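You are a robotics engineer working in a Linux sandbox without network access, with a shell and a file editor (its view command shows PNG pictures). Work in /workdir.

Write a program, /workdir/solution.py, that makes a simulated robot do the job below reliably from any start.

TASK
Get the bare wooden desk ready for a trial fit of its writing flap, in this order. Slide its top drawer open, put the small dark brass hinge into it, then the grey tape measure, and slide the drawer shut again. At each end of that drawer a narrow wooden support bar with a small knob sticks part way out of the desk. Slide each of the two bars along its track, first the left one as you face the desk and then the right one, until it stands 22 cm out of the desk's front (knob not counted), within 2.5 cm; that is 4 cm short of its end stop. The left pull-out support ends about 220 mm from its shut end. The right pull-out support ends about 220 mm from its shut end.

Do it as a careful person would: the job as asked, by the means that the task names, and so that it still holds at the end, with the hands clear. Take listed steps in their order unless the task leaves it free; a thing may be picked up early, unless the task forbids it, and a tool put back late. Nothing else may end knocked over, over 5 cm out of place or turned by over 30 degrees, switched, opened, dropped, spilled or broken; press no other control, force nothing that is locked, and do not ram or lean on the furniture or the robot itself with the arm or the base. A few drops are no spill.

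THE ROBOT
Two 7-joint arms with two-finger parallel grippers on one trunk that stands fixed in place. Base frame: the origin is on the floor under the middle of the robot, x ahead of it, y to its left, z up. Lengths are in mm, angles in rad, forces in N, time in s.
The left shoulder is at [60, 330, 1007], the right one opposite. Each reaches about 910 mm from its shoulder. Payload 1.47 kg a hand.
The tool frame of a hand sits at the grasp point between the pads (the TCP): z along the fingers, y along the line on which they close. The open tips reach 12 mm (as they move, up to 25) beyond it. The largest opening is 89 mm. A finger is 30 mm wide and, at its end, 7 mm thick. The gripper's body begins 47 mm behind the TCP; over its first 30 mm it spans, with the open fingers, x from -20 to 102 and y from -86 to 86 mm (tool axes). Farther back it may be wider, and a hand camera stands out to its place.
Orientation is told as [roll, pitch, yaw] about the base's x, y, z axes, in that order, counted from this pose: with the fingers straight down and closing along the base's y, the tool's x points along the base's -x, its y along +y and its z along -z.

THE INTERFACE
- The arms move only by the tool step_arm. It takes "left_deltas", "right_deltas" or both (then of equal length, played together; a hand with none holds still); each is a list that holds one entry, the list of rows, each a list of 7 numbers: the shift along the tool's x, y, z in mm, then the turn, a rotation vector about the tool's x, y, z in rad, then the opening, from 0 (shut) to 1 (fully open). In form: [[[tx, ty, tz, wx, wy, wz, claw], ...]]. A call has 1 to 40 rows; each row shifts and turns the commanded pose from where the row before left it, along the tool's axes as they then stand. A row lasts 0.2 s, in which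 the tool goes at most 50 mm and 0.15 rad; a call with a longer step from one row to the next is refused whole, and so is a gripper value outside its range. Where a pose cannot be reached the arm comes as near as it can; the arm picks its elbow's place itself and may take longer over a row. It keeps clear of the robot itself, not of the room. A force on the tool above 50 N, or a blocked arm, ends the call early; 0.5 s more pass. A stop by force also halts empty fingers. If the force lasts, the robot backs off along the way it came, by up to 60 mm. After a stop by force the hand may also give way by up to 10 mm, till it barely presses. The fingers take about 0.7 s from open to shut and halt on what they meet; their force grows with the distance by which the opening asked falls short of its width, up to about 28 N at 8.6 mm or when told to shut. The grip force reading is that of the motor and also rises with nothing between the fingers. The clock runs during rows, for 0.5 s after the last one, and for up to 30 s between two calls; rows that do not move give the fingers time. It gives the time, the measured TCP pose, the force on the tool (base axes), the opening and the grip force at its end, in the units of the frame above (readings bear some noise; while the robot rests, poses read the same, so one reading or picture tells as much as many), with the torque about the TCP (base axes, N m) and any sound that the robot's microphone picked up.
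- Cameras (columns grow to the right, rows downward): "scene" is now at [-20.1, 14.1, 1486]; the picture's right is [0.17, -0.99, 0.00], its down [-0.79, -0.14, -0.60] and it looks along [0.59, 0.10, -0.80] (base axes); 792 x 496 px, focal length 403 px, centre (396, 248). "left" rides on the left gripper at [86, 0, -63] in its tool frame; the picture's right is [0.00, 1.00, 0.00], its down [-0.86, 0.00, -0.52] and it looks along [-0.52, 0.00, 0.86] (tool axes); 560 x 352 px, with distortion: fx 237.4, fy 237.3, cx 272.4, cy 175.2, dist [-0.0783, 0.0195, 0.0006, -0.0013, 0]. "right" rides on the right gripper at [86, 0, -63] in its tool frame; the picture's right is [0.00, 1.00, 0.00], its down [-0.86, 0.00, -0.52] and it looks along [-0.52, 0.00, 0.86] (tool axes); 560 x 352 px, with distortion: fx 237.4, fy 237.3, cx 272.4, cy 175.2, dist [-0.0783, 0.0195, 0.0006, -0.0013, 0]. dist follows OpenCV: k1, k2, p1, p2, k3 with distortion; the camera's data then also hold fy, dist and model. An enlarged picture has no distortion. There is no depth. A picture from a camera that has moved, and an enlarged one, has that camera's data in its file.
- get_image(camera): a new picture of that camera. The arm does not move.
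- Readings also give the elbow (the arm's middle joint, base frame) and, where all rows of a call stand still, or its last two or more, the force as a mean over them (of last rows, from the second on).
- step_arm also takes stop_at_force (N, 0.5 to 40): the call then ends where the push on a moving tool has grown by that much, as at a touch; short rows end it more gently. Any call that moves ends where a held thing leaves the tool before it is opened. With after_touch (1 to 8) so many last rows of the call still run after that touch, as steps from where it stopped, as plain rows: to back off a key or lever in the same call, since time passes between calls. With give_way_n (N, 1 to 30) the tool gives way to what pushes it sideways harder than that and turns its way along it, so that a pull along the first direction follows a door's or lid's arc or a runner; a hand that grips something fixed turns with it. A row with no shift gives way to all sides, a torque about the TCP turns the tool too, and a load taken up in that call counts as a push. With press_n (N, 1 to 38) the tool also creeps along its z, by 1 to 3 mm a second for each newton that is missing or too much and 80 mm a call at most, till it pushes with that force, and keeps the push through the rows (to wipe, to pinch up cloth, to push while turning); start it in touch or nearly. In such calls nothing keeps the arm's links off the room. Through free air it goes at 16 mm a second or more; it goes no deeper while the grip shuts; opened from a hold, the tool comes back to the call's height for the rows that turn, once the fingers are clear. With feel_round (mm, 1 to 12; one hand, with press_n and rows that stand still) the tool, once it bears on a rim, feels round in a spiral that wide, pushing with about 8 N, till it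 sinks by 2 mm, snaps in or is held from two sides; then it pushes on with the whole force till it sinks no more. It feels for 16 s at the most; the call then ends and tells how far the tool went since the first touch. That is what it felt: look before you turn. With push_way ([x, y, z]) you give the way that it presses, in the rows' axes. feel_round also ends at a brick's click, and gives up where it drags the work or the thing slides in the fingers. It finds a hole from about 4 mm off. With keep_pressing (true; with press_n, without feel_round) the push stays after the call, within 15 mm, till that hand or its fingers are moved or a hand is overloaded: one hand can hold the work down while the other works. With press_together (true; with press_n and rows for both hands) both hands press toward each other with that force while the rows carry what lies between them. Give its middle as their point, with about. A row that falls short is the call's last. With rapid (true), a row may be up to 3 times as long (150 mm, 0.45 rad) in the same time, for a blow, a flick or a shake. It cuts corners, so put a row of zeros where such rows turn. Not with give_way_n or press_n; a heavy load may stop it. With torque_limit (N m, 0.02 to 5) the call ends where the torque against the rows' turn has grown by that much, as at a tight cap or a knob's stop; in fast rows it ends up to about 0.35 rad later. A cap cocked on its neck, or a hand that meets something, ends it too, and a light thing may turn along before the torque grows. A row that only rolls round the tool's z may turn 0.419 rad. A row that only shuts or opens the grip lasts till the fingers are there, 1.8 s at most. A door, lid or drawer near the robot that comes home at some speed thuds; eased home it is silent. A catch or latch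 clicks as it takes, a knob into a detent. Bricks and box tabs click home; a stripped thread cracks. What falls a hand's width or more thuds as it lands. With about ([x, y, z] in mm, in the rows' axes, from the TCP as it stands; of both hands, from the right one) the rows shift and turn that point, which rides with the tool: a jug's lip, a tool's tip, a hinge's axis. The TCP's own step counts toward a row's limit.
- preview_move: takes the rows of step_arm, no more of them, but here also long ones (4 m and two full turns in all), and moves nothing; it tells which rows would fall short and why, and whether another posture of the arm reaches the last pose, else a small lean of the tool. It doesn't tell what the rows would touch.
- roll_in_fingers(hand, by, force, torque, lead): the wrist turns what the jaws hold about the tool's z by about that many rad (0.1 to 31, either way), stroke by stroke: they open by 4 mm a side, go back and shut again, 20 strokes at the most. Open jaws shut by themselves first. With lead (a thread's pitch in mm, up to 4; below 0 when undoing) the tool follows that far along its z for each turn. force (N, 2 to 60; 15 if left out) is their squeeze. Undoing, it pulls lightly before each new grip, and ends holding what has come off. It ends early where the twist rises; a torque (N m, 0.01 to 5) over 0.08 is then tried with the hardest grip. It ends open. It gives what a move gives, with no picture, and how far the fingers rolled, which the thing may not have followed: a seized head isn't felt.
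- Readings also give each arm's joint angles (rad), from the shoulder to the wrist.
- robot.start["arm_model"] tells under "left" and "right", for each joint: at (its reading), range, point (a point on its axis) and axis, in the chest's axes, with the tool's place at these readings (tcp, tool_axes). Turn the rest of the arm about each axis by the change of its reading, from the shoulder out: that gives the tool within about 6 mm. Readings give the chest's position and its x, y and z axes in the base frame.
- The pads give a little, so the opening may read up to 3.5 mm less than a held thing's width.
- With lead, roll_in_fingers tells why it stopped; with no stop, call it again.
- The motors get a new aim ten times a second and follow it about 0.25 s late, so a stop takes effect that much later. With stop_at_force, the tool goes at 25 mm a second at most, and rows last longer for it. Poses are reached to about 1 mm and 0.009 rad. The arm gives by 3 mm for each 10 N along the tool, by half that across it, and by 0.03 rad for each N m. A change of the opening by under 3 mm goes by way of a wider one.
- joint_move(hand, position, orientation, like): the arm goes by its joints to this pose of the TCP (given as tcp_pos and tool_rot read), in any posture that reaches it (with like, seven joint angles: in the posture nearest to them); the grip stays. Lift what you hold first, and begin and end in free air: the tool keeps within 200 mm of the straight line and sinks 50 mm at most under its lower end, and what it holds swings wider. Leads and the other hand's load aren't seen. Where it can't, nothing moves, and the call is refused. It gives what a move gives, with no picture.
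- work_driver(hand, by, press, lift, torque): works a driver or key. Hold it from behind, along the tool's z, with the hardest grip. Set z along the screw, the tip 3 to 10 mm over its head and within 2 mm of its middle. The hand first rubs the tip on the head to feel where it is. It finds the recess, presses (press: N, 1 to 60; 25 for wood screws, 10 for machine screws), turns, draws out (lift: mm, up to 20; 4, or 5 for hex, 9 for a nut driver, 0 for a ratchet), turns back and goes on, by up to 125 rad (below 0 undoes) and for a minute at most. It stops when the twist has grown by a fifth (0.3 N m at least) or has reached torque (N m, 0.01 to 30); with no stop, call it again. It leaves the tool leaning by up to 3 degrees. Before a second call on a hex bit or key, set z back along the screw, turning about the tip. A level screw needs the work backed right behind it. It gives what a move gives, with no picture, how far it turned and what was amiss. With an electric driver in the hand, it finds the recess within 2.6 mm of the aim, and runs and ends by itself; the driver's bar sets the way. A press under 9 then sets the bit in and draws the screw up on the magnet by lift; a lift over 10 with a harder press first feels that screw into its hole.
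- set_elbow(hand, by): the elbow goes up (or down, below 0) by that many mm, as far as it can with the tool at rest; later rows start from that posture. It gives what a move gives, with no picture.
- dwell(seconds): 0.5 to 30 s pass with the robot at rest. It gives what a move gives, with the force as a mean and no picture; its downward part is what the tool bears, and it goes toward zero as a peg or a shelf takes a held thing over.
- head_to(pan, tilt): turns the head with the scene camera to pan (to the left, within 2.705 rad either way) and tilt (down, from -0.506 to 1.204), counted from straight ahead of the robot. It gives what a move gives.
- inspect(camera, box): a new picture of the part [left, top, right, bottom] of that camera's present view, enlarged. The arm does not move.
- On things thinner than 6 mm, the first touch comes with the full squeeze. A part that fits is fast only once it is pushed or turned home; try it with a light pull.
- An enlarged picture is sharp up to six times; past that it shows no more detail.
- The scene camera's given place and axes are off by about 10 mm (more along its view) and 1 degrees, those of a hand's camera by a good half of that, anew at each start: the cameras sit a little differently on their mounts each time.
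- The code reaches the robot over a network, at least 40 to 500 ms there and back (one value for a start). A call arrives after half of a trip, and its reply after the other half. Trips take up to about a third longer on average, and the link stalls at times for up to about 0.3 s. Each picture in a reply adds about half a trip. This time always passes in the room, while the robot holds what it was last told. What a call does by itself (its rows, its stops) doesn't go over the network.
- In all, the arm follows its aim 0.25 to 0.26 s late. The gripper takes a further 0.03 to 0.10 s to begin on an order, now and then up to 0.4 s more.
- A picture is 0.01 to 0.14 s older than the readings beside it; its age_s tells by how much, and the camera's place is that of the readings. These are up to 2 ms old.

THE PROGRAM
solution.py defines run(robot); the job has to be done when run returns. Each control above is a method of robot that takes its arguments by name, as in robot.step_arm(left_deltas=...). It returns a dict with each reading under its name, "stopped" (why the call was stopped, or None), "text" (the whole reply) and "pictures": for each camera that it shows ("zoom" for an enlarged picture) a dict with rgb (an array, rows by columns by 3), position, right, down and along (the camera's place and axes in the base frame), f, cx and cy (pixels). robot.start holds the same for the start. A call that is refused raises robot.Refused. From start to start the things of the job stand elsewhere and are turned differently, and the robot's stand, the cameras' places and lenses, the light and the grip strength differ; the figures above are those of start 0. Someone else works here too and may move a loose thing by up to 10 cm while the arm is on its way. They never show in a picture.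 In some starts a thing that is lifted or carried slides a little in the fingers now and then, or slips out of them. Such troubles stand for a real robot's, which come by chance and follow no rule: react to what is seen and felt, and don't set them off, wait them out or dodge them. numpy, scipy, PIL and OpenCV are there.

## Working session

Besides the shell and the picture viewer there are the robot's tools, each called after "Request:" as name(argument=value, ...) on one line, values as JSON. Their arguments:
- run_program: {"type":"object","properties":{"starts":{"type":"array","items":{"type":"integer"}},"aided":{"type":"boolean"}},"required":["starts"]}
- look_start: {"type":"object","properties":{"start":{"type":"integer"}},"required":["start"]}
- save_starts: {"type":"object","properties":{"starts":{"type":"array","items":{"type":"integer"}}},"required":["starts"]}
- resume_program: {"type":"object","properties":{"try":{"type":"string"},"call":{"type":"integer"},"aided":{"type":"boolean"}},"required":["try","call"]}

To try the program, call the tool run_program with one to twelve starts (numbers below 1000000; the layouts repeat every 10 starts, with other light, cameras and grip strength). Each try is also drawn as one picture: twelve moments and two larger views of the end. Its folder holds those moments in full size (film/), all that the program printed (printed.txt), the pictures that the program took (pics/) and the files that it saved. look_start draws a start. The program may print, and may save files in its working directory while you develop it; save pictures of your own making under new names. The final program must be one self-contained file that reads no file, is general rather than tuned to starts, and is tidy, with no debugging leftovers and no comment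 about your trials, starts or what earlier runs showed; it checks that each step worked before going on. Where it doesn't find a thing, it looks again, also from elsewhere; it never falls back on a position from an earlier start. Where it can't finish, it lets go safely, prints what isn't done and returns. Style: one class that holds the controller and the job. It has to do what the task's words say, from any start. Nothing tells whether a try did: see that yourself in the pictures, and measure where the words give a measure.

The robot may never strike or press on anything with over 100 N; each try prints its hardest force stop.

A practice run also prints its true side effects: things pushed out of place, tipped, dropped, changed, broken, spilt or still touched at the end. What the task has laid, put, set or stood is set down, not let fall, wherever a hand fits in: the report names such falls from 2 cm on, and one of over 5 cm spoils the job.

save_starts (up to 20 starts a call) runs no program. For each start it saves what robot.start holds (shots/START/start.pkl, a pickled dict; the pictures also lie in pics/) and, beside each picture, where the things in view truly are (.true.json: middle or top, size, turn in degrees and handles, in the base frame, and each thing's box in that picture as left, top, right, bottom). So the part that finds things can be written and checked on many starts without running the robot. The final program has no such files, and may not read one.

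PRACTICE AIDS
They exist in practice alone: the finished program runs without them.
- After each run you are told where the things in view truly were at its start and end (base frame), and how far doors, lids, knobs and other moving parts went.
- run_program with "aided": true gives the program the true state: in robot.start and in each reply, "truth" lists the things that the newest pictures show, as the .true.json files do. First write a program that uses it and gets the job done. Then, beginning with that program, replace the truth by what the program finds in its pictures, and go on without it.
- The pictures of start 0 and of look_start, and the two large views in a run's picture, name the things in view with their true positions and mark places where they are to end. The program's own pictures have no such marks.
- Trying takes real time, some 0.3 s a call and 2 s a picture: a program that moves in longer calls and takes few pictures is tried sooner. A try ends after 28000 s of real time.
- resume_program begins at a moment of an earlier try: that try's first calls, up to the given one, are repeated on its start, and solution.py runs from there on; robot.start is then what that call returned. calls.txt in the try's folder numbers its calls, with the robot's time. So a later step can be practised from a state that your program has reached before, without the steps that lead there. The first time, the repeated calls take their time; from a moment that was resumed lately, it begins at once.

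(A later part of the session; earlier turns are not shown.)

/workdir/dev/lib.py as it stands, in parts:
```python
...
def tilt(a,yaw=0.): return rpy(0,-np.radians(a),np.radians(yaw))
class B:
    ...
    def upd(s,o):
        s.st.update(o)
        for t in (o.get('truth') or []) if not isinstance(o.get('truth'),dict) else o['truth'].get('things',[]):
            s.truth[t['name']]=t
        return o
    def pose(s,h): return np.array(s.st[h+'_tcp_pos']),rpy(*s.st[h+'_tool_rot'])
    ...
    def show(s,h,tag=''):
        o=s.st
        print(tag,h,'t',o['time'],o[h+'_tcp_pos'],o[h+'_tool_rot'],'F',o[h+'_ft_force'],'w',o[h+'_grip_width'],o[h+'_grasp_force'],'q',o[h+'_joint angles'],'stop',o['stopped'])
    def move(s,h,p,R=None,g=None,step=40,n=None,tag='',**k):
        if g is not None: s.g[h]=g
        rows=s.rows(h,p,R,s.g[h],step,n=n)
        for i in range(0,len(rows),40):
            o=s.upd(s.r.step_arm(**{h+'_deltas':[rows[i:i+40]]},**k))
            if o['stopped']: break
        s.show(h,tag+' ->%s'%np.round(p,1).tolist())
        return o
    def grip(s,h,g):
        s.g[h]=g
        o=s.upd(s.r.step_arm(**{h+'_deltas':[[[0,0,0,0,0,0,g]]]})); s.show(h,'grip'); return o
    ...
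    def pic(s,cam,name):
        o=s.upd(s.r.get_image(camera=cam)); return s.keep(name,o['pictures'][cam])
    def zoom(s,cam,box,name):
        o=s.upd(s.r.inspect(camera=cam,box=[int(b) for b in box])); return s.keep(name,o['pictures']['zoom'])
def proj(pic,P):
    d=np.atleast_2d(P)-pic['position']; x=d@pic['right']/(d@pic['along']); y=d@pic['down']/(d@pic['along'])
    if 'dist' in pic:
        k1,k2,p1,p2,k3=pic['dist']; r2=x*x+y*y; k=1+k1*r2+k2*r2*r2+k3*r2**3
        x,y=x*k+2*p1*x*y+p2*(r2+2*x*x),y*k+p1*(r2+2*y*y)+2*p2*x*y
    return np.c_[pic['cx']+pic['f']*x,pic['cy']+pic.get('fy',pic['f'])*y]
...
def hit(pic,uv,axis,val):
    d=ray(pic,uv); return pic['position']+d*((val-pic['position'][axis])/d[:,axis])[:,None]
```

Request:
run_program(starts=[3], aided=true)

```text
start 3: the program ran to its end; ended at 23 s after 23 calls; force stops 0; side effects: none; picture: runs/002_start3/film.png
truly, at the start (base frame, mm): top desk drawer middle [761.0, -8.0, 670.0], slid to 0.0 (shut 0.0, open 300.0); brass hinge middle [671.0, 82.0, 762.0], turned 180.0 degrees; tape measure middle [680.0, -8.0, 793.0], turned 180.0 degrees; left pull-out support middle [699.0, 380.0, 686.0], slid to 100.0 (shut 0.0, open 260.0); right pull-out support middle [699.0, -396.0, 686.0], slid to 100.0 (shut 0.0, open 260.0); steel parts dish middle [695.0, 242.0, 781.0], turned 180.0 degrees; dusty shelf board middle [695.0, -208.0, 764.0], turned -89.0 degrees; yellow buffing cloth middle [916.0, -355.0, 1061.0]; small wooden knob middle [869.0, 61.0, 770.0], turned 180.0 degrees; dyed sample board middle [910.0, 262.0, 1067.0], turned -87.0 degrees; small wooden knob middle [889.0, 1.0, 770.0], turned 180.0 degrees; small wooden knob middle [868.0, -59.0, 770.0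], turned 180.0 degrees
truly, at the end (base frame, mm): top desk drawer middle [761.0, -8.0, 670.0], slid to 0.0 (shut 0.0, open 300.0); brass hinge middle [671.0, 82.0, 762.0], turned 180.0 degrees; tape measure middle [680.0, -8.0, 793.0], turned 180.0 degrees; left pull-out support middle [699.0, 380.0, 686.0], slid to 100.0 (shut 0.0, open 260.0); right pull-out support middle [699.0, -396.0, 686.0], slid to 100.0 (shut 0.0, open 260.0); steel parts dish middle [695.0, 242.0, 781.0], turned 180.0 degrees; small wooden knob middle [869.0, 61.0, 770.0], turned 180.0 degrees; small wooden knob middle [889.0, 1.0, 770.0], turned 180.0 degrees; dusty shelf board middle [695.0, -208.0, 764.0], turned -89.0 degrees; dyed sample board middle [910.0, 262.0, 1067.0], turned -87.0 degrees; second desk drawer middle [759.0, -8.0, 525.0], slid to 0.0 (shut 0.0, open 300.0); stripped maple desk middle [810.0, -8.0, 530.0], turned -90.0 degrees
truly, parts that move: top desk drawer slides from 0 (shut) to 300 (open) mm: 0 at the start, 0 to 0 on the way, 0 at the end; left pull-out support slides from 0 (shut) to 260 (open) mm: 100 at the start, 100 to 100 on the way, 100 at the end; right pull-out support slides from 0 (shut) to 260 (open) mm: 100 at the start, 100 to 100 on the way, 100 at the end; second desk drawer slides from 0 (shut) to 300 (open) mm: 0 at the start, 0 to 0 on the way, 0 at the end
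 2034.8, 'cx': 1107.4, 'cy': -39.2, 'age_s': 0.122, 'rgb': (496, 792, 3)}
 ->[438.0, 202.0, 746.0] left t 11.7 [437.9, 203.4, 746.7] [0.0, -0.785, -0.003] F [0.5, -0.5, -0.2] w 88.8 0.0 q [2.196, -0.6, -1.95, 2.742, -2.478, 0.88, -0.77] stop None
l1 {'position': array([332.7, 204.2, 730.4]), 'right': array([3.5e-03, 1.0e+00, 1.0e-04]), 'down': array([ 2.394e-01, -9.000e-04,  9.709e-01]), 'along': array([ 0.9709, -0.0034, -0.2394]), 'f': 1083.6, 'cx': 286.0, 'cy': 115.9, 'age_s': 0.102, 'rgb': (350, 560, 3)}
 ->[368.0, 380.0, 776.0] left t 14.0 [365.0, 380.3, 775.6] [0.002, -0.784, -0.003] F [0.0, 0.4, 0.1] w 88.8 0.1 q [0.909, -0.616, -1.613, 2.939, -3.06, 0.393, -0.983] stop None
l3 {'position': array([260.6, 380.7, 759.5]), 'right': array([6.e-04, 1.e+00, 9.e-04]), 'down': array([ 0.2397, -0.001 ,  0.9709]), 'along': array([ 9.709e-01, -3.000e-04, -2.397e-01]), 'f': 1082.3, 'cx': 286.0, 'cy': 277.4, 'age_s': 0.124, 'rgb': (350, 560, 3)}
 ->[438.0, 272.0, 806.0] left t 17.4 [438.7, 272.1, 805.5] [0.004, -0.001, 0.003] F [0.4, 0.7, 0.8] w 88.8 0.1 q [1.747, -0.565, -1.63, 2.498, -0.841, 0.806, -2.374] stop None
l5 {'position': array([353.1, 271.5, 868.4]), 'right': array([-0.004 ,  1.    ,  0.0029]), 'down': array([0.8546, 0.0018, 0.5192]), 'along': array([ 0.5192,  0.0046, -0.8546]), 'f': 618.5, 'cx': -5.7, 'cy': 50.4, 'age_s': 0.107, 'rgb': (350, 560, 3)}
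 ->[618.0, 82.0, 886.0] left t 20.1 [619.8, 82.1, 887.1] [-0.01, -0.429, 0.007] F [0.8, -0.1, 0.2] w 88.8 0.1 q [2.669, -0.63, -2.068, 1.904, -1.127, 0.785, -1.943] stop None
l7 {'position': array([515.5,  81.8, 908. ]), 'right': array([-0.0031,  1.    , -0.0089]), 'down': array([0.5584, 0.0091, 0.8295]), 'along': array([ 0.8296, -0.0024, -0.5584]), 'f': 635.6, 'cx': 404.6, 'cy': 276.3, 'age_s': 0.116, 'rgb': (350, 560, 3)}
 ->[668.0, 82.0, 886.0] left t 22.3 [667.5, 81.1, 885.7] [0.002, -0.007, -0.002] F [-0.7, -0.3, 0.8] w 88.8 0.1 q [2.955, -0.988, -2.103, 1.194, -0.829, 1.375, -2.374] stop None
l9 {'position': array([581.6,  82. , 949.6]), 'right': array([4.0e-04, 1.0e+00, 2.2e-03]), 'down': array([ 0.8529, -0.0014,  0.5221]), 'along': array([ 0.5221,  0.0016, -0.8529]), 'f': 1307.0, 'cx': 281.6, 'cy': 323.2, 'age_s': 0.114, 'rgb': (350, 560, 3)}
l10 {'position': array([581.6,  82. , 949.5]), 'right': array([4.0e-04, 1.0e+00, 2.4e-03]), 'down': array([ 0.8529, -0.0016,  0.5222]), 'along': array([ 0.5222,  0.0018, -0.8529]), 'f': 894.1, 'cx': 722.0, 'cy': 166.3, 'age_s': 0.124, 'rgb': (350, 560, 3)}
```

```bash
cd /workdir; ls runs runs/002_start3 runs/002_start3/pics; head -c 3500 runs/002_start3/printed.txt; cat runs/002_start3/calls.txt | cut -c1-150 | head; cat > v/mont.py <<'E'
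import sys,cv2,numpy as np
out,cols=sys.argv[1],int(sys.argv[2]); fs=sys.argv[3:]
ims=[cv2.imread(f) for f in fs]
h=max(i.shape[0] for i in ims); w=max(i.shape[1] for i in ims)
rows=(len(ims)+cols-1)//cols
M=np.zeros((rows*h,cols*w,3),np.uint8)
for k,(im,f) in enumerate(zip(ims,fs)):
    im=im.copy(); cv2.putText(im,f.split('/')[-1][:-4],(4,16),0,.55,(0,255,255),1)
    M[k//cols*h:k//cols*h+im.shape[0],k%cols*w:k%cols*w+im.shape[1]]=im
cv2.imwrite(out,M)
E
cd runs/002_start3; python3 ../../v/mont.py ../../v/a.png 2 s0.png s1.png s2.png s3.png;  python3 ../../v/mont.py ../../v/b.png 3 l?.png l10.png
```

```text
runs:
002_start3

runs/002_start3:
calls.txt
film
film.png
l0.pkl
l0.png
l1.pkl
l1.png
l10.pkl
l10.png
l2.pkl
l2.png
l3.pkl
l3.png
l4.pkl
l4.png
l5.pkl
l5.png
l6.pkl
l6.png
l7.pkl
l7.png
l8.pkl
l8.png
l9.pkl
l9.png
pics
printed.txt
s0.pkl
s0.png
s1.pkl
s1.png
s2.pkl
s2.png
s3.pkl
s3.png
solution.py

runs/002_start3/pics:
000_left.json
000_left.png
000_right.json
000_right.png
000_scene.json
000_scene.png
005_scene.json
005_scene.png
006_zoom.json
006_zoom.png
007_zoom.json
007_zoom.png
008_zoom.json
008_zoom.png
010_left.json
010_left.png
011_zoom.json
011_zoom.png
014_left.json
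014_left.png
015_zoom.json
015_zoom.png
017_left.json
017_left.png
019_zoom.json
019_zoom.png
021_left.json
021_left.png
022_zoom.json
022_zoom.png
024_left.json
024_left.png
025_zoom.json
025_zoom.png
026_zoom.json
026_zoom.png
<class 'list'> [{'name': 'top desk drawer', 'centre': [761.0, -8.0, 670.0], 'handles': [[568.0, -218.0, 686.0], [568.0, 202.0, 686.0]], 'moves': 'slides', 'axis': [-1.0, 0.0, 0.0], 'now': 0.0, 'shut_open': [0.0, 300.0]}, {'name': 'brass hinge', 'centre': [671.0, 82.0, 762.0], 'size': [24.0, 50.0, 5.0], 'yaw': 180.
 ->[350, 480, 1000] left t 3.4 [350.8, 479.0, 1000.5] [0.0, 0.0, -0.002] F [-0.1, 0.0, 0.1] w 88.8 0.1 q [0.613, -0.833, -0.815, 2.384, -0.574, 1.431, -3.061] stop None
time: 3.4
left_tcp_pos: [350.8, 479.0, 1000.5]
left_tool_rot: [0.0, 0.0, -0.002]
left_ft_force: [-0.1, 0.0, 0.1]
left_moment: [-0.01, 0.01, 0.01]
left_grip_width: 88.8
left_grasp_force: 0.1
left_joint angles: [0.613, -0.833, -0.815, 2.384, -0.574, 1.431, -3.061]
left_elbow: [-75.8, 472.3, 1231.6]
right_tcp_pos: [558.5, -307.9, 993.0]
right_tool_rot: [0.0, 0.0, -0.002]
right_ft_force: [1.1, 0.8, -0.6]
right_moment: [0.0, -0.02, 0.0]
right_grip_width: 88.5
right_grasp_force: 0.0
right_joint angles: [1.908, -0.665, -1.524, 1.827, -0.677, 1.398, -2.606]
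right_elbow: [168.2, -481.0, 1238.4]
left joints allow a turn about the tool's z of: [0.698, -6.283]
chest position: [-0.0, 0.0, 1006.8]
chest axes: [[1.0, 0.0, 0.0], [0.0, 1.0, 0.0], [0.0, 0.0, 1.0]]
head pan, tilt: [0.016, 1.058] [] 2.549129009246826
 ->[350, -430, 1000] right t 5.5 [349.9, -429.0, 999.0] [0.0, -0.005, 0.0] F [0.3, 0.6, -1.1] w 88.5 0.1 q [0.951, -1.103, -0.853, 2.414, -0.74, 1.62, -2.714] stop None
time: 6.8
left_tcp_pos: [350.7, 479.1, 1000.5]
left_tool_rot: [0.0, 0.0, 0.0]
left_ft_force: [-0.7, -0.9, 0.1]
left_moment: [0.01, 0.02, 0.0]
left_grip_width: 88.8
left_grasp_force: 0.0
left_joint angles: [0.611, -0.833, -0.815, 2.384, -0.574, 1.429, -3.061]
left_elbow: [-75.8, 472.3, 1231.6]
right_tcp_pos: [350.6, -430.0, 998.9]
right_tool_rot: [0.0, 0.0, -0.002]
right_ft_force: [-1.4, 0.6, 0.0]
right_moment: [0.03, 0.02, -0.04]
right_grip_width: 88.5
right_grasp_force: 0.0
right_joint angles: [0.955, -1.1, -0.857, 2.41, -0.74, 1.623, -2.716]
right_elbow: [-52.1, -552.8, 1170.2]
chest position: [-0.0, 0.0, 1006.8]
chest axes: [[1.0, 0.0, 0.0], [0.0, 1.0, 0.0], [0.0, 0.0, 1.0]]
head pan, tilt: [-0.014, 0.85] []
s1 {'position': array([-1.3900e+01, -1.3000e+00,  1.4925e+03]), 'right': array([-0.0148, -0.9999,  0.    ]), 'down': array([-0.7517,  0.0111, -0.6594]), 'along': array([ 0.6594, -0.0097, -0.7518]), 'f': 644.4, 'cx': 398.1, 'cy': 233.5, 'age_s': 0.095, 'rgb': (496, 792, 3)}
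s2 {'position': array([-1.3900e+01, -1.3000e+00,  1.4925e+03]), 'right': array([-0.0148, -0.9999,  0.    ]), 'down': array([-0.7517,  0.0111, -0.6594]), 'along': array([ 0.6594, -0.0097, -0.7518]), 'f': 2034.8, 'cx': 506.9, 'cy': 319.8, 'age_s': 0.102, 'rgb': (496, 792, 3)}
s3 {'position': array([-1.3900e+01, -1.3000e+00,  1.4925e+03]), 'right': array([-0.0148, -0.9999,  0.    ]), 'down': array([-0.7517,  0.0111, -0.6594]), 'along': array([ 0.6594, -0.0097, -0.7518]), 'f': 2034.8, 'cx': 1107.4, 'cy': -39.2, 'age_s': 0.122, 'rgb': (496, 792, 3)}
 ->[438.0, 202.0, 746.0] left t 11.7 [437.9, 203.4, 746.7] [0.0, -0.785, -0.003] F [0.5, -0.5, -0.2] w 88.8 0.0 q [2.196, -0.6, -1.95, 2.742, -2.478, 0.88, -0.77] stop None
l1 {'position': array([332.7, 204.2, 730.4]), 'right': array([3.5e-03, 1.0e+00, 1.0e-04]), 'down': array([ 2.394e-01, -9.000e-04,  9.709e-01]), 'along': array([ 0.9709, -0.0034, -0.2394]), 'f': 1083.6, 'cx': 286.0, 'cy': 115.9, 'age_s': 0.102, 'rgb': (350, 560, 3)}
 ->[368.0, 380.0, 776.0] left t 14.0 [365.0, 380.3, 1 3.4 s step_arm
2 5.5 s step_arm
3 6.8 s head_to
4 7.0 s get_image
5 7.4 s inspect
6 7.7 s inspect
7 8.0 s inspect
8 11.7 s step_arm
9 11.9 s get_image
10 12.2 s inspect
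```

View /workdir/v/a.png

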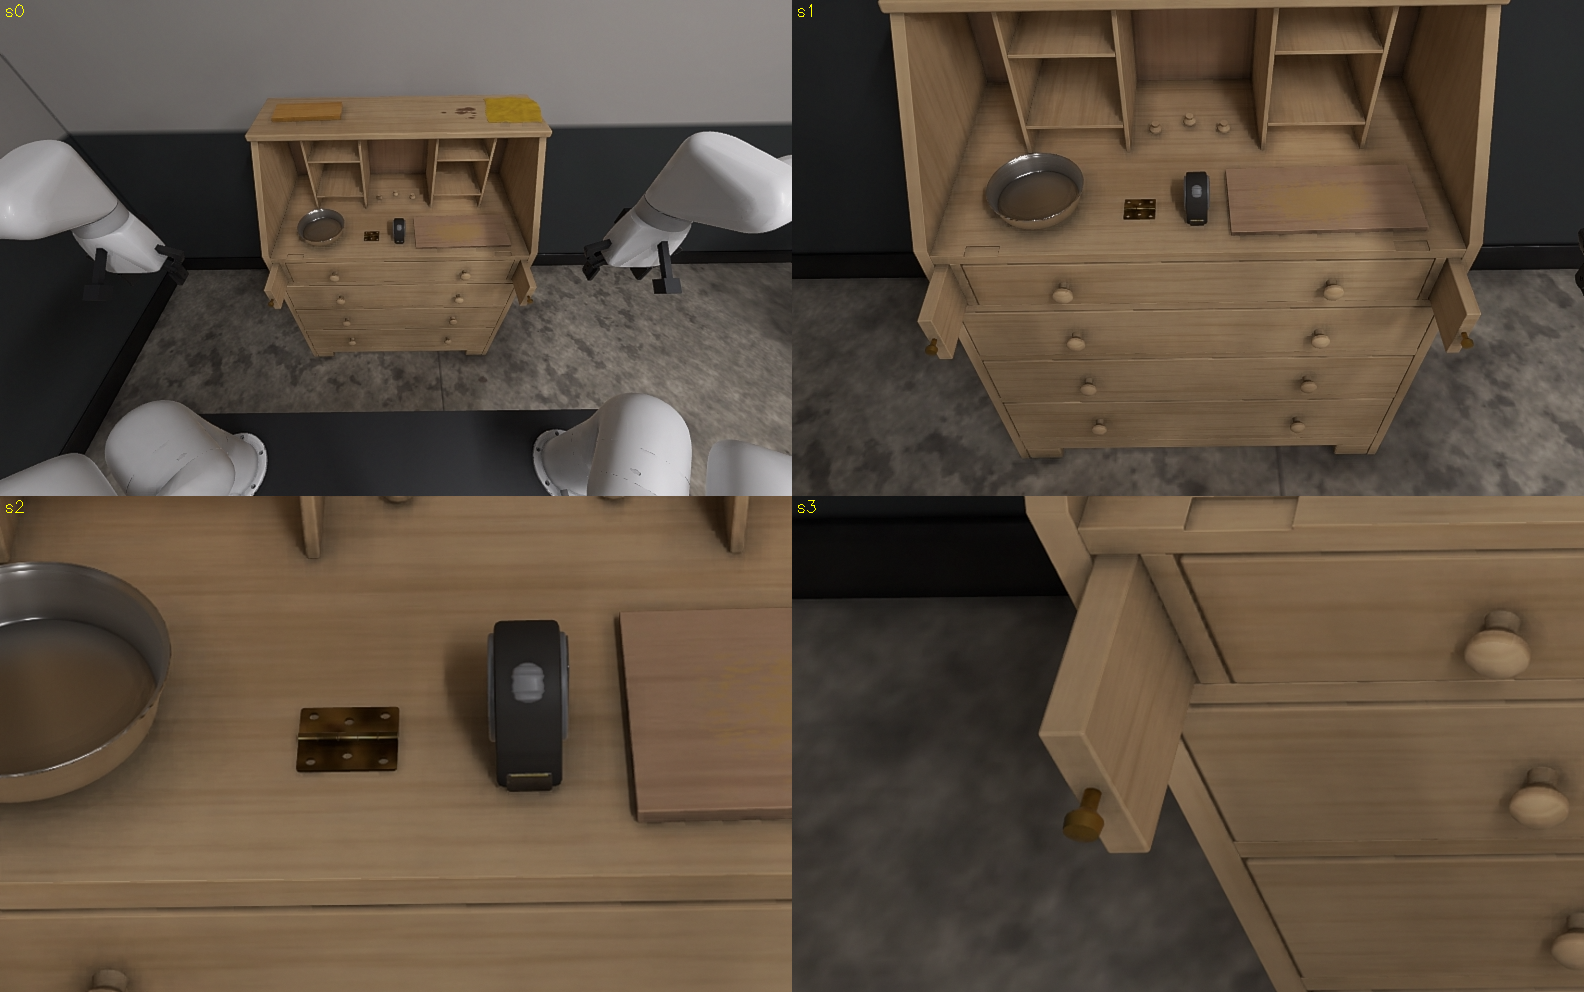

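View /workdir/v/b.png

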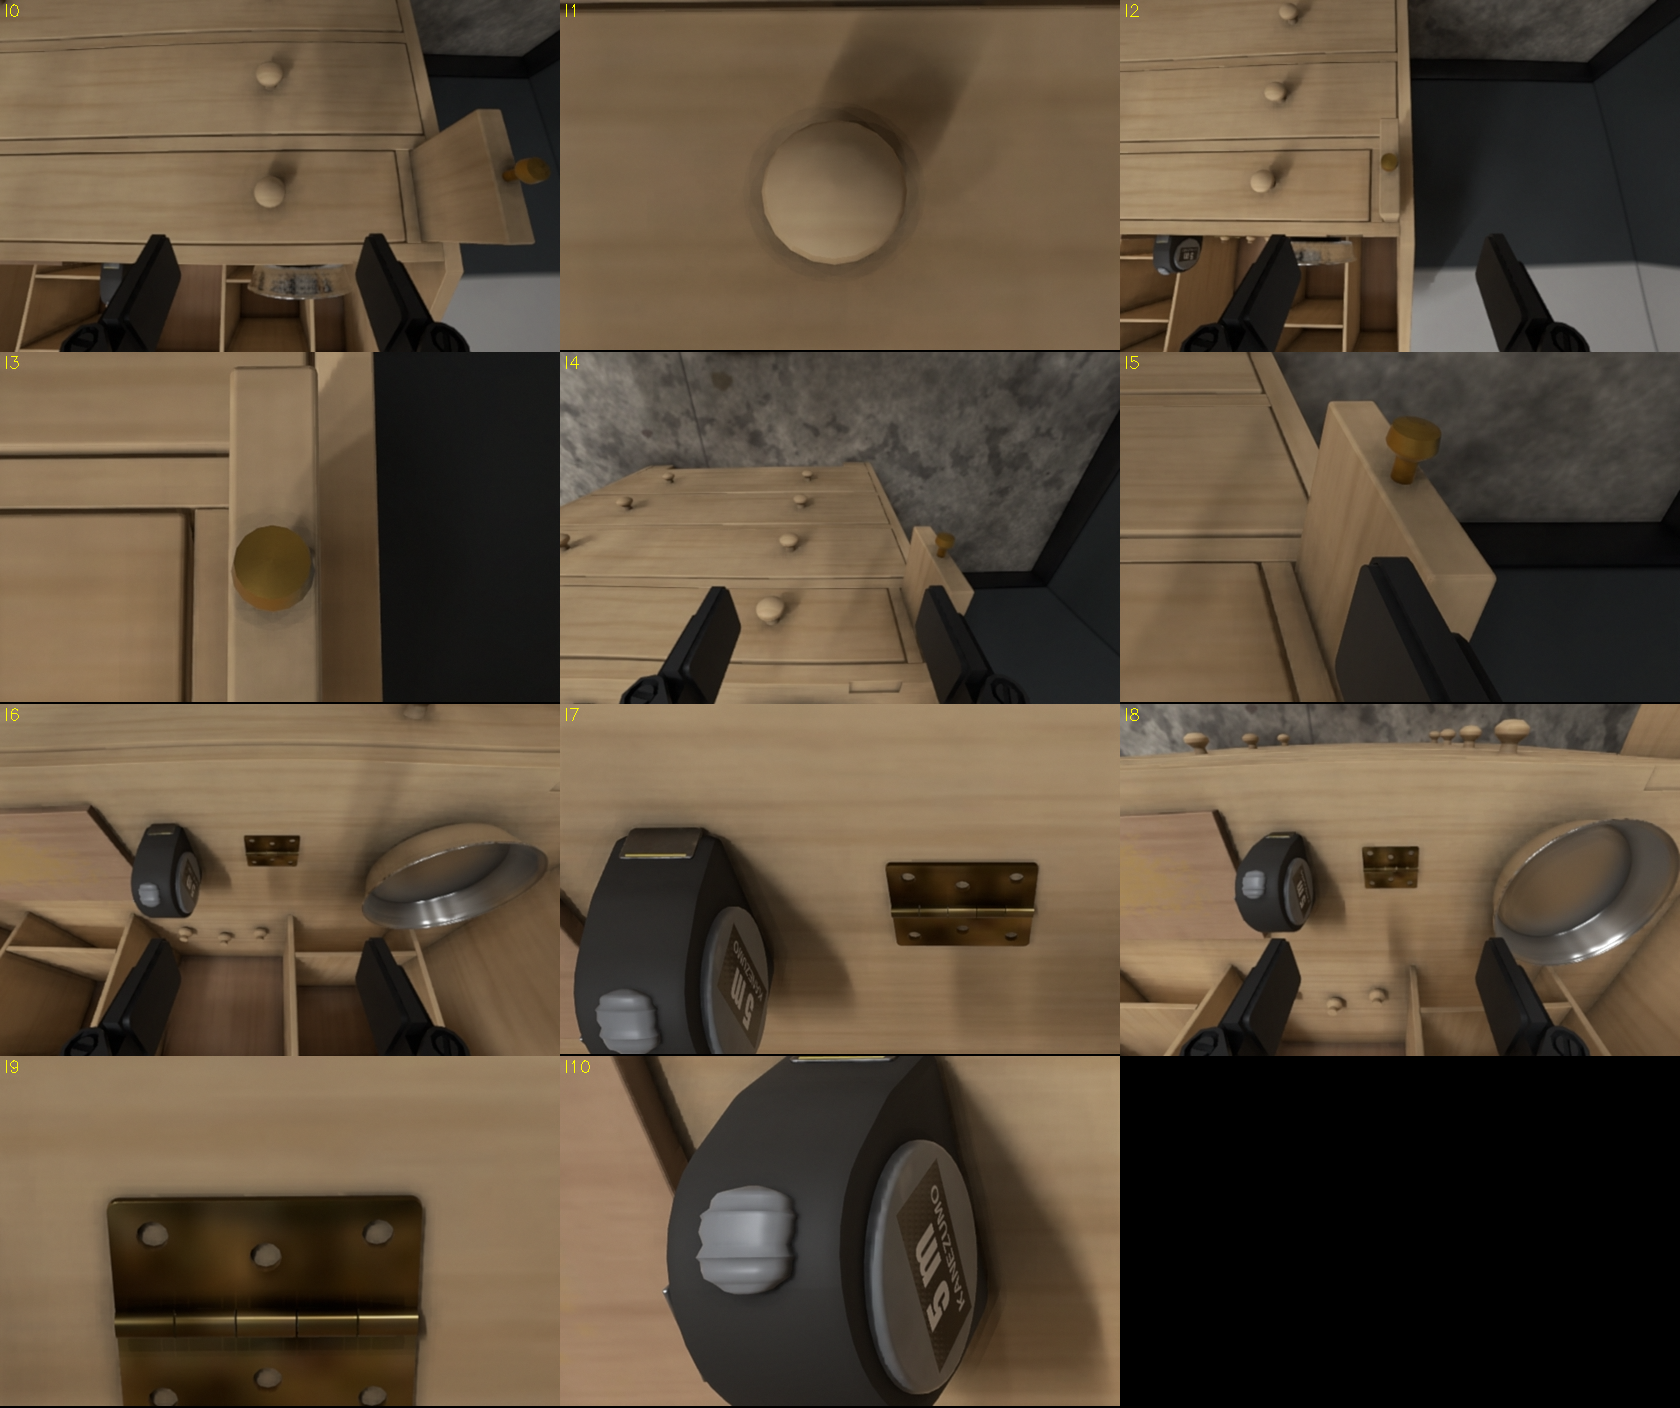

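```bash
cd /workdir; cat > v/m1.py <<'E'
import sys; sys.path.insert(0,'dev')
from lib import *
np.set_printoptions(precision=1,suppress=True)
L=lambda n:pickle.load(open(f'runs/002_start3/{n}.pkl','rb'))
m=np.array([568,-8,0.])
print('hinge',hit(L('s2'),[[301,212],[398,211],[397,275],[296,275],[298,242]],2,762)-m)
print('hinge l7',hit(L('l7'),[[326,158],[479,158],[470,242],[338,242],[330,208]],2,762)-m)
print('desk top front edge',hit(L('s2'),[[10,386],[780,378]],2,760)-m)
print('pigeon feet',hit(L('s2'),[[313,62],[737,55]],2,760)-m)
print('top board',hit(L('s0'),[[247,133],[551,129],[268,98],[533,96]],2,1060)-m)
print('robot table',hit(L('s0'),[[200,413],[590,409]],2,740))
s=L('s3')
print('bar at front x=18',hit(s,[[305,60],[348,60],[405,186]],0,568+20)-m)
print('bar end',hit(s,[[249,238],[292,238],[358,355],[318,356]],0,568-80)-m)
s=L('l3')
print('bar end',hit(s,[[232,14],[316,14]],0,568-80)-m, hit(s,[[233,215],[312,215],[272,174]],0,568-100)-m)
s=L('l1')
print('knob',hit(s,[[202,192],[346,192],[274,121],[274,264]],0,568-3)-m)
s=L('s1')
print('front',hit(s,[[168,266],[643,258],[184,306],[628,300],[168,312],[197,360],[234,452],[585,447],[137,270],[680,262]],0,568+20)-m)
E
python3 v/m1.py
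cat > dev/e2.py <<'E'
def run(robot):
    b=B(robot)
    m=np.array(b.truth['top desk drawer']['handles']).mean(0)
    b.move('right',[350,-430,1000],tilt(0))
    b.move('left',m+[-110,140,140],tilt(45),g=0)
    b.move('left',m+[-30,140,0],tilt(45),g=0)
    b.move('left',m+[30,140,0],stop_at_force=5,step=5,tag='touch front')
    b.move('left',m+[-40,140,0])
    b.move('left',m+[-60,210,30],g=0.7)
    b.move('left',m+[-6,210,6])
    b.pic('left','l0')
    b.grip('left',0); b.pic('left','l1')
    for k in range(5):
        b.move('left',m+[-6-40*(k+1),210,6],step=10,tag='pull'); print(b.truth['top desk drawer']['now'])
    b.grip('left',0.7)
    b.move('left',m+[-230,210,60])
    b.move('left',m+[-150,100,250],tilt(0)); b.pic('left','l2')
    b.move('left',m+[-80,0,250],tilt(0)); b.pic('left','l3')
    b.move('left',m+[-80,0,120],tilt(0),g=0)
    b.move('left',m+[-80,0,-60],tilt(0),stop_at_force=4,step=5,tag='floor'); b.pic('left','l4')
    b.move('left',m+[-80,0,250],tilt(0))
    b.move('left',[350,480,1000],tilt(0))
    o=b.upd(robot.head_to(pan=float(np.arctan2(m[1],m[0])),tilt=0.95))
    p=b.pic('scene','s0')
    u,v=proj(p,m+[-50,0,50])[0]; w=190
    b.zoom('scene',[u-w,v-w*.63,u+w,v+w*.63],'s1')
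E
cat dev/lib.py dev/e2.py > solution.py
```

```text
hinge [[132.1  99.3 762. ]
 [132.1  50.8 762. ]
 [ 88.6  50.4 762. ]
 [ 89.4  99.5 762. ]
 [111.5  99.7 762. ]]
hinge l7 [[ 96.4  63.6 762. ]
 [ 95.8 112.9 762. ]
 [140.6 114.  762. ]
 [141.4  63.7 762. ]
 [121.4  62.5 762. ]]
desk top front edge [[  23.   229.2  760. ]
 [  22.5 -129.8  760. ]]
pigeon feet [[ 246.8   99.   760. ]
 [ 249.1 -129.9  760. ]]
top board [[ 220.5  401.3 1060. ]
 [ 230.  -435.2 1060. ]
 [ 440.2  400.2 1060. ]
 [ 442.4 -450.  1060. ]]
robot table [[ 171.2  425.8  740. ]
 [ 166.6 -432.6  740. ]]
bar at front x=18 [[ 20.  375.5 741.8]
 [ 20.  355.4 741.5]
 [ 20.  355.3 638.5]]
bar end [[-80.  375.3 742.5]
 [-80.  356.6 742.1]
 [-80.  355.4 642.3]
 [-80.  374.4 641.9]]
bar end [[-80.  376.3 640.9]
 [-80.  395.6 640.9]] [[-100.   378.   695.4]
 [-100.   393.9  695.4]
 [-100.   385.8  686.8]]
knob [[ -3.  193.1 690.1]
 [ -3.  224.4 690.1]
 [ -3.  208.7 674.3]
 [ -3.  208.8 705.7]]
front [[  20.   340.8  738.6]
 [  20.  -368.1  744.6]
 [  20.   342.8  634.9]
 [  20.  -374.6  636.6]
 [  20.   372.9  618.6]
 [  20.   361.6  465.5]
 [  20.   373.3   54.6]
 [  20.  -432.1   54.3]
 [  20.   389.5  729.9]
 [  20.  -427.1  733.9]]
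```

Request:
run_program(starts=[3], aided=true)

```text
start 3: the program ran to its end; ended at 45 s after 29 calls; force stops 0; side effects: none; picture: runs/003_start3/film.png
truly, at the start (base frame, mm): top desk drawer middle [761.0, -8.0, 670.0], slid to 0.0 (shut 0.0, open 300.0); brass hinge middle [671.0, 82.0, 762.0], turned 180.0 degrees; tape measure middle [680.0, -8.0, 793.0], turned 180.0 degrees; left pull-out support middle [699.0, 380.0, 686.0], slid to 100.0 (shut 0.0, open 260.0); right pull-out support middle [699.0, -396.0, 686.0], slid to 100.0 (shut 0.0, open 260.0); steel parts dish middle [695.0, 242.0, 781.0], turned 180.0 degrees; dusty shelf board middle [695.0, -208.0, 764.0], turned -89.0 degrees; yellow buffing cloth middle [916.0, -355.0, 1061.0]; small wooden knob middle [869.0, 61.0, 770.0], turned 180.0 degrees; dyed sample board middle [910.0, 262.0, 1067.0], turned -87.0 degrees; small wooden knob middle [889.0, 1.0, 770.0], turned 180.0 degrees; small wooden knob middle [868.0, -59.0, 770.0], turned 180.0 degrees
truly, at the end (base frame, mm): top desk drawer middle [563.0, -8.0, 670.0], slid to 197.3 (shut 0.0, open 300.0); brass hinge middle [671.0, 82.0, 762.0], turned 180.0 degrees; inside of the top desk drawer top [563.0, -8.0, 642.0], turned 180.0 degrees; tape measure middle [680.0, -8.0, 793.0], turned 180.0 degrees; left pull-out support middle [699.0, 380.0, 686.0], slid to 100.0 (shut 0.0, open 260.0); right pull-out support middle [699.0, -396.0, 686.0], slid to 100.0 (shut 0.0, open 260.0)
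truly, parts that move: top desk drawer slides from 0 (shut) to 300 (open) mm: 0 at the start, 0 to 197.3 on the way, 197.3 at the end; left pull-out support slides from 0 (shut) to 260 (open) mm: 100 at the start, 100 to 100 on the way, 100 at the end; right pull-out support slides from 0 (shut) to 260 (open) mm: 100 at the start, 100 to 100 on the way, 100 at the end; second desk drawer slides from 0 (shut) to 300 (open) mm: 0 at the start, 0 to 0 on the way, 0 at the end; third desk drawer slides from 0 (shut) to 300 (open) mm: 0 at the start, 0 to 0 on the way, 0 at the end
31, -2.615, 0.553, -0.438] stop None
pull ->[522.0, 202.0, 692.0] left t 14.9 [527.3, 201.9, 692.0] [-0.002, -0.787, 0.0] F [4.0, -1.3, 0.0] w 32.4 27.9 q [-0.033, 0.578, 0.321, 2.346, -2.632, 0.623, -0.382] stop None
32.5
pull ->[482.0, 202.0, 692.0] left t 16.6 [483.2, 201.9, 692.1] [-0.001, -0.788, 0.0] F [5.3, -0.3, -1.4] w 32.4 27.9 q [-0.021, 0.515, 0.349, 2.491, -2.635, 0.703, -0.319] stop None
76.7
pull ->[442.0, 202.0, 692.0] left t 18.3 [441.2, 202.0, 692.1] [-0.003, -0.788, 0.001] F [4.8, -3.9, 0.2] w 32.4 28.1 q [-0.002, 0.463, 0.38, 2.618, -2.621, 0.777, -0.264] stop None
118.3
pull ->[402.0, 202.0, 692.0] left t 19.8 [402.3, 202.0, 692.4] [-0.003, -0.788, 0.001] F [3.8, -1.6, 0.6] w 32.4 28.0 q [0.028, 0.421, 0.415, 2.728, -2.587, 0.845, -0.213] stop None
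157.4
pull ->[362.0, 202.0, 692.0] left t 21.5 [362.3, 202.0, 692.4] [-0.005, -0.791, 0.003] F [3.5, -3.1, -0.2] w 32.4 27.9 q [0.068, 0.391, 0.463, 2.833, -2.534, 0.916, -0.159] stop None
197.2
grip left t 23.0 [362.4, 201.9, 692.5] [-0.005, -0.789, 0.003] F [0.4, -0.6, 0.4] w 62.7 0.1 q [0.068, 0.391, 0.463, 2.831, -2.536, 0.916, -0.159] stop None
 ->[338.0, 202.0, 746.0] left t 24.1 [335.0, 203.3, 745.3] [-0.005, -0.789, 0.002] F [-0.1, -0.6, -0.7] w 62.7 0.0 q [0.08, 0.03, 0.557, 2.96, -2.386, 0.679, -0.162] stop None
 ->[418.0, 92.0, 936.0] left t 26.5 [417.5, 90.9, 936.2] [0.002, 0.005, -0.002] F [-0.5, 0.1, -1.3] w 62.7 0.1 q [0.651, -0.091, -0.061, 2.234, -0.003, 1.004, -2.55] stop None
 ->[488.0, -8.0, 936.0] left t 28.3 [488.8, -8.9, 935.7] [0.003, 0.005, 0.0] F [0.7, 0.7, -0.1] w 62.7 0.1 q [0.677, 0.286, -0.01, 1.768, 0.003, 1.094, -2.475] stop None
 ->[488.0, -8.0, 806.0] left t 30.1 [489.3, -8.3, 807.1] [0.0, -0.005, 0.002] F [-0.2, 0.3, 0.4] w 0.0 22.7 q [0.656, 0.456, 0.012, 1.92, -0.012, 0.761, -2.464] stop None
floor ->[488.0, -8.0, 626.0] left t 36.6 [487.6, -7.9, 672.9] [0.0, -0.004, 0.0] F [-0.3, -0.4, 0.4] w 0.0 22.3 q [0.677, 0.752, -0.009, 1.897, 0.009, 0.489, -2.477] stop stopped in row 29 (left hand): the force on the tool changed by as much as was asked; the commanded pose now lies on the row's line, as far along as the tool got
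 ->[488.0, -8.0, 936.0] left t 39.2 [488.9, -7.2, 936.3] [-0.004, -0.002, 0.0] F [0.4, 0.1, 0.4] w 0.0 22.7 q [0.67, 0.274, -0.005, 1.784, 0.003, 1.08, -2.478] stop None
 ->[350, 480, 1000] left t 43.2 [349.1, 480.3, 1003.7] [0.004, 0.005, 0.003] F [-0.1, 0.1, 0.3] w 0.0 22.5 q [0.609, -0.831, -0.808, 2.374, -0.571, 1.443, -3.06] stop None
```

```bash
cd /workdir/runs/003_start3; head -9 printed.txt; python3 ../../v/mont.py ../../v/b.png 3 l?.png s1.png
```

```text
 ->[350, -430, 1000] right t 2.0 [349.9, -430.3, 1000.4] [0.0, -0.005, 0.0] F [1.1, 0.9, -0.7] w 88.5 0.0 q [0.953, -1.105, -0.852, 2.41, -0.74, 1.625, -2.717] stop None
 ->[458.0, 132.0, 826.0] left t 4.3 [458.3, 132.6, 825.5] [0.0, -0.785, 0.0] F [0.7, 0.7, -0.4] w 0.0 19.7 q [0.093, 0.042, 0.421, 2.574, -2.037, 0.414, -0.702] stop None
 ->[538.0, 132.0, 686.0] left t 6.0 [540.0, 131.2, 686.0] [0.003, -0.785, -0.002] F [0.7, 0.4, -0.9] w 0.0 19.5 q [0.093, 0.665, 0.354, 2.22, -2.405, 0.653, -0.513] stop None
touch front ->[598.0, 132.0, 686.0] left t 8.1 [560.2, 132.1, 686.4] [0.003, -0.785, 0.0] F [-0.5, 0.4, 0.7] w 0.0 20.1 q [0.086, 0.695, 0.34, 2.155, -2.402, 0.618, -0.546] stop stopped in row 7 (left hand): the force on the tool changed by as much as was asked; the commanded pose now lies on the row's line, as far along as the tool got
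 ->[528.0, 132.0, 686.0] left t 9.0 [528.2, 132.5, 686.2] [0.001, -0.785, -0.002] F [-0.3, 0.2, 0.2] w 0.0 19.8 q [0.096, 0.648, 0.36, 2.26, -2.416, 0.67, -0.487] stop None
 ->[508.0, 202.0, 716.0] left t 10.2 [507.1, 200.8, 715.3] [0.001, -0.785, 0.0] F [0.1, 0.4, -0.3] w 62.0 0.2 q [-0.03, 0.466, 0.337, 2.433, -2.59, 0.6, -0.382] stop None
 ->[562.0, 202.0, 692.0] left t 11.4 [562.8, 202.6, 692.0] [0.002, -0.784, 0.0] F [0.2, 0.3, -0.4] w 62.4 0.0 q [-0.037, 0.632, 0.297, 2.222, -2.611, 0.555, -0.442] stop None
grip left t 13.1 [560.0, 201.7, 692.0] [0.0, -0.78, -0.002] F [-3.7, -1.4, 0.2] w 32.4 28.7 q [-0.037, 0.628, 0.298, 2.231, -2.615, 0.553, -0.438] stop None
pull ->[522.0, 202.0, 692.0] left t 14.9 [527.3, 201.9, 692.0] [-0.002, -0.787, 0.0] F [4.0, -1.3, 0.0] w 32.4 27.9 q [-0.033, 0.578, 0.321, 2.346, -2.632, 0.623, -0.382] stop None
```

View /workdir/v/b.png

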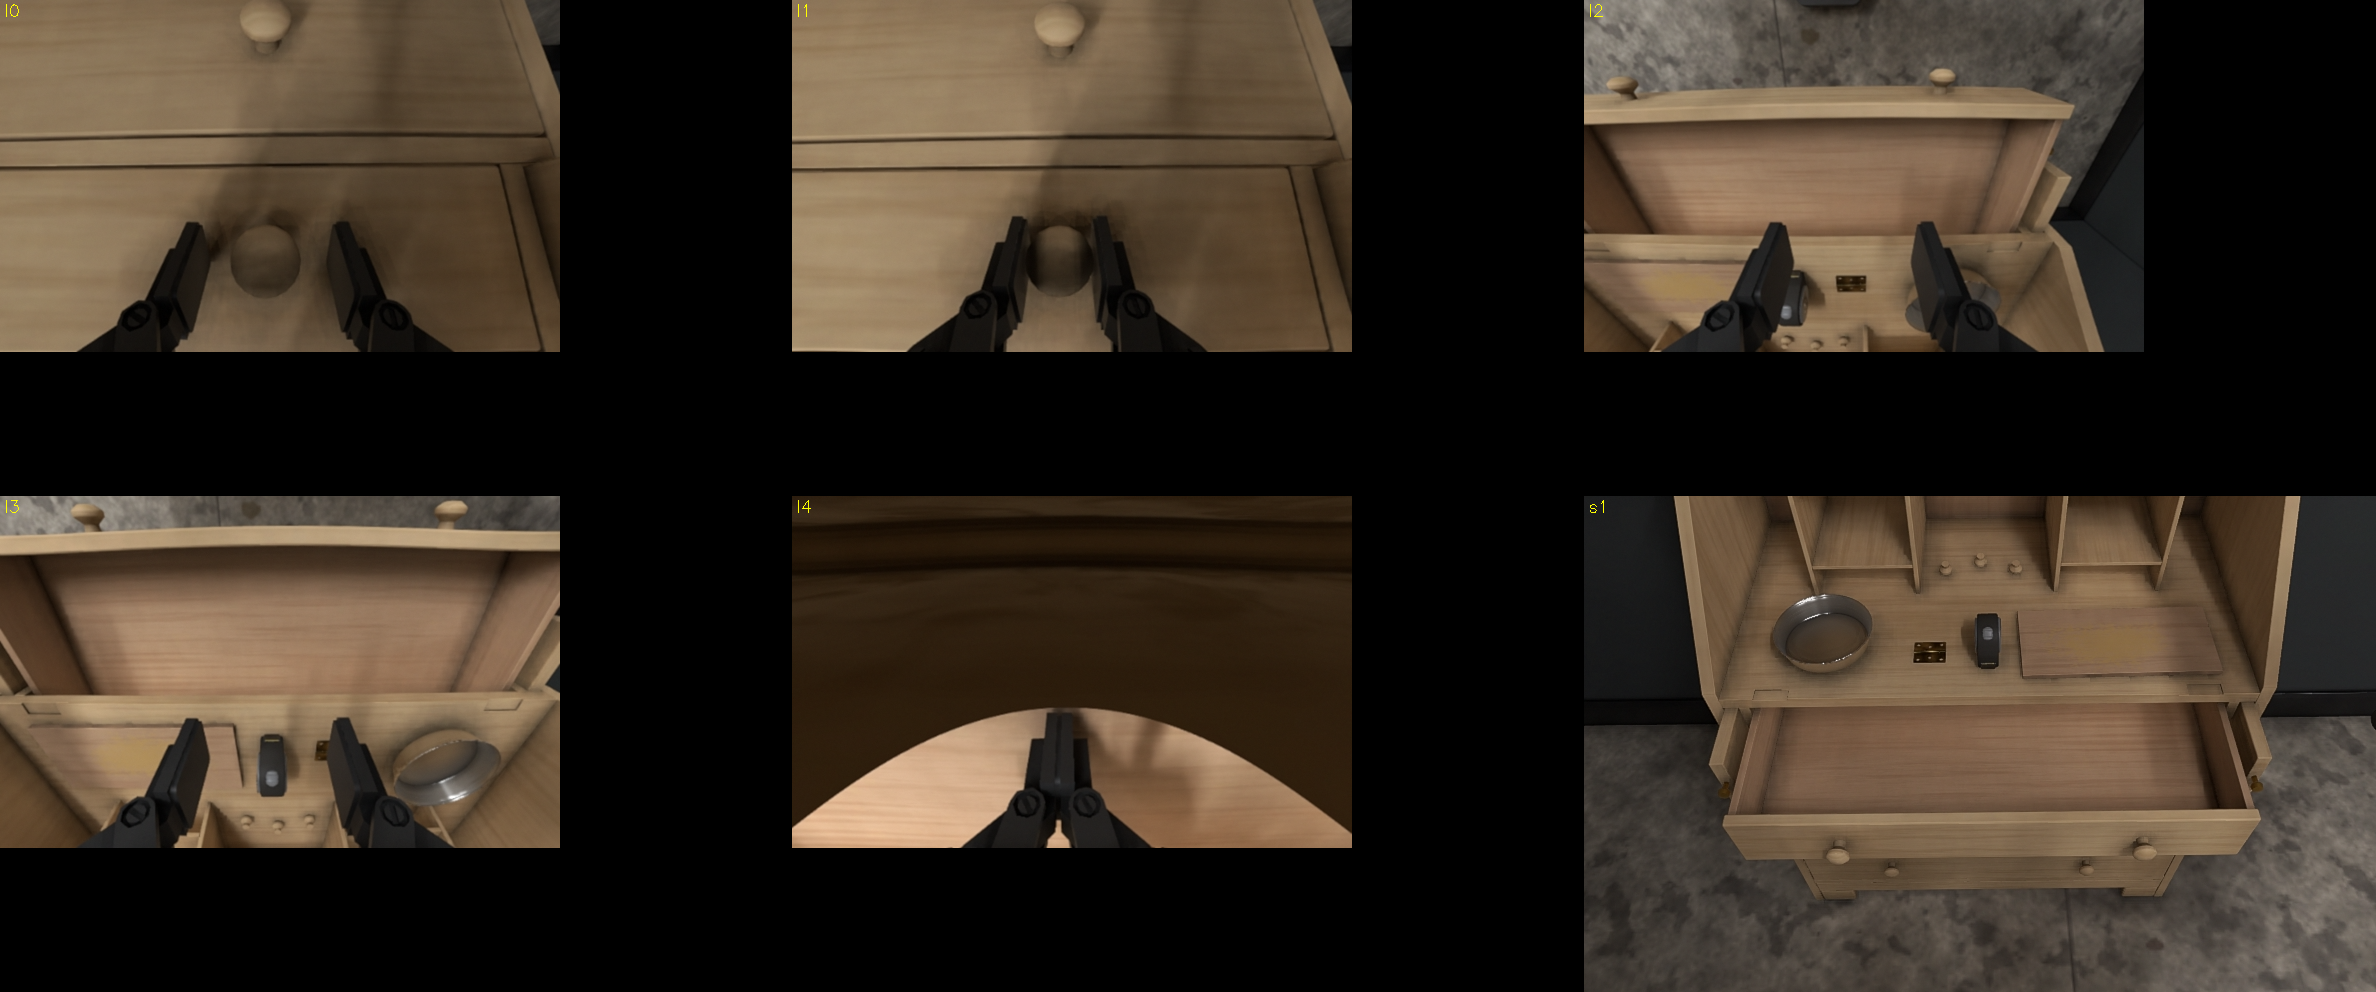

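View /workdir/runs/003_start3/film.png

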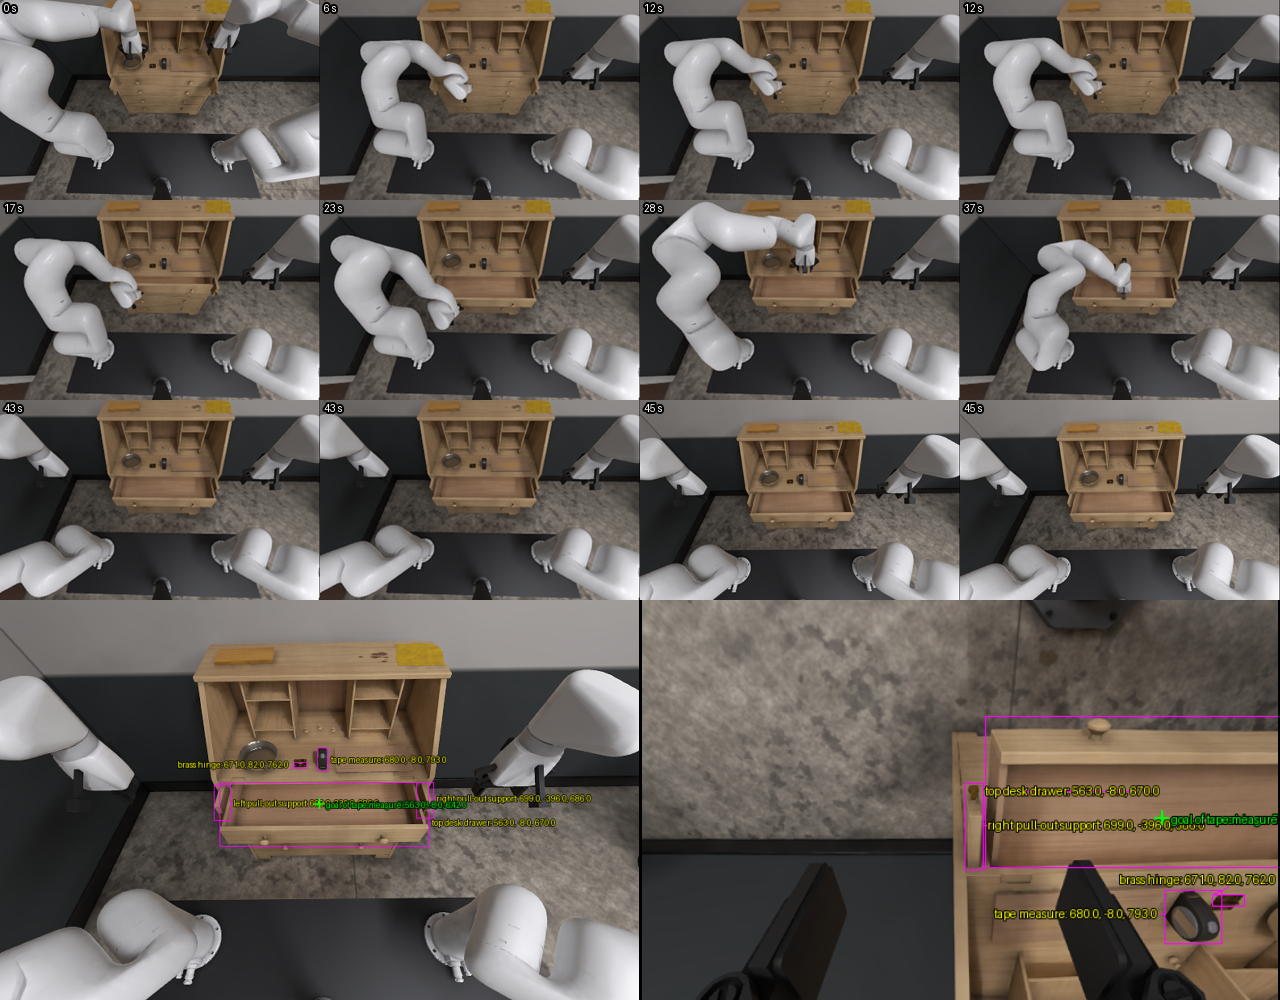

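```bash
cd /workdir; cat > dev/e3.py <<'E'
def prev(b,h,poses,step=None):
    p,R=b.pose(h); rows=[]
    for q,S in poses:
        q=np.array(q,float); rows.append([*map(float,R.T@(q-p)),*map(float,Rot.from_matrix(R.T@S).as_rotvec()),1.0]); p,R=q,S
    t=time.time()
    o=b.r.preview_move(**{h+'_deltas':[rows]})
    return o,time.time()-t
def run(robot):
    b=B(robot)
    for h,s in (('left',1),('right',-1)):
        b.move(h,[350,330*s,1050],tilt(0))
        t=time.time()
        try:
            o=b.upd(robot.joint_move(hand=h,position=[350,330*s,1050],orientation=[0,0,0],like=[1.0,-0.7,-0.9,2.3,-0.6,1.4,-2.7])); b.show(h,'jm'); print(o['text'][:300],time.time()-t)
        except robot.Refused as e: print('refused',e)
    for poses in ([([700,388,900],tilt(20)),([830,388,785],tilt(20))],[([700,388,900],tilt(0)),([830,388,785],tilt(0))],[([500,687,800],tilt(30)),([610,687,690],tilt(30)),([490,687,690],tilt(30))],[([700,500,900],tilt(10)),([750,550,785],tilt(10))]):
        o,t=prev(b,'left',poses); print({k:v for k,v in o.items()},t)
E
cat dev/lib.py dev/e3.py > solution.py
```

```text
(no output)
```

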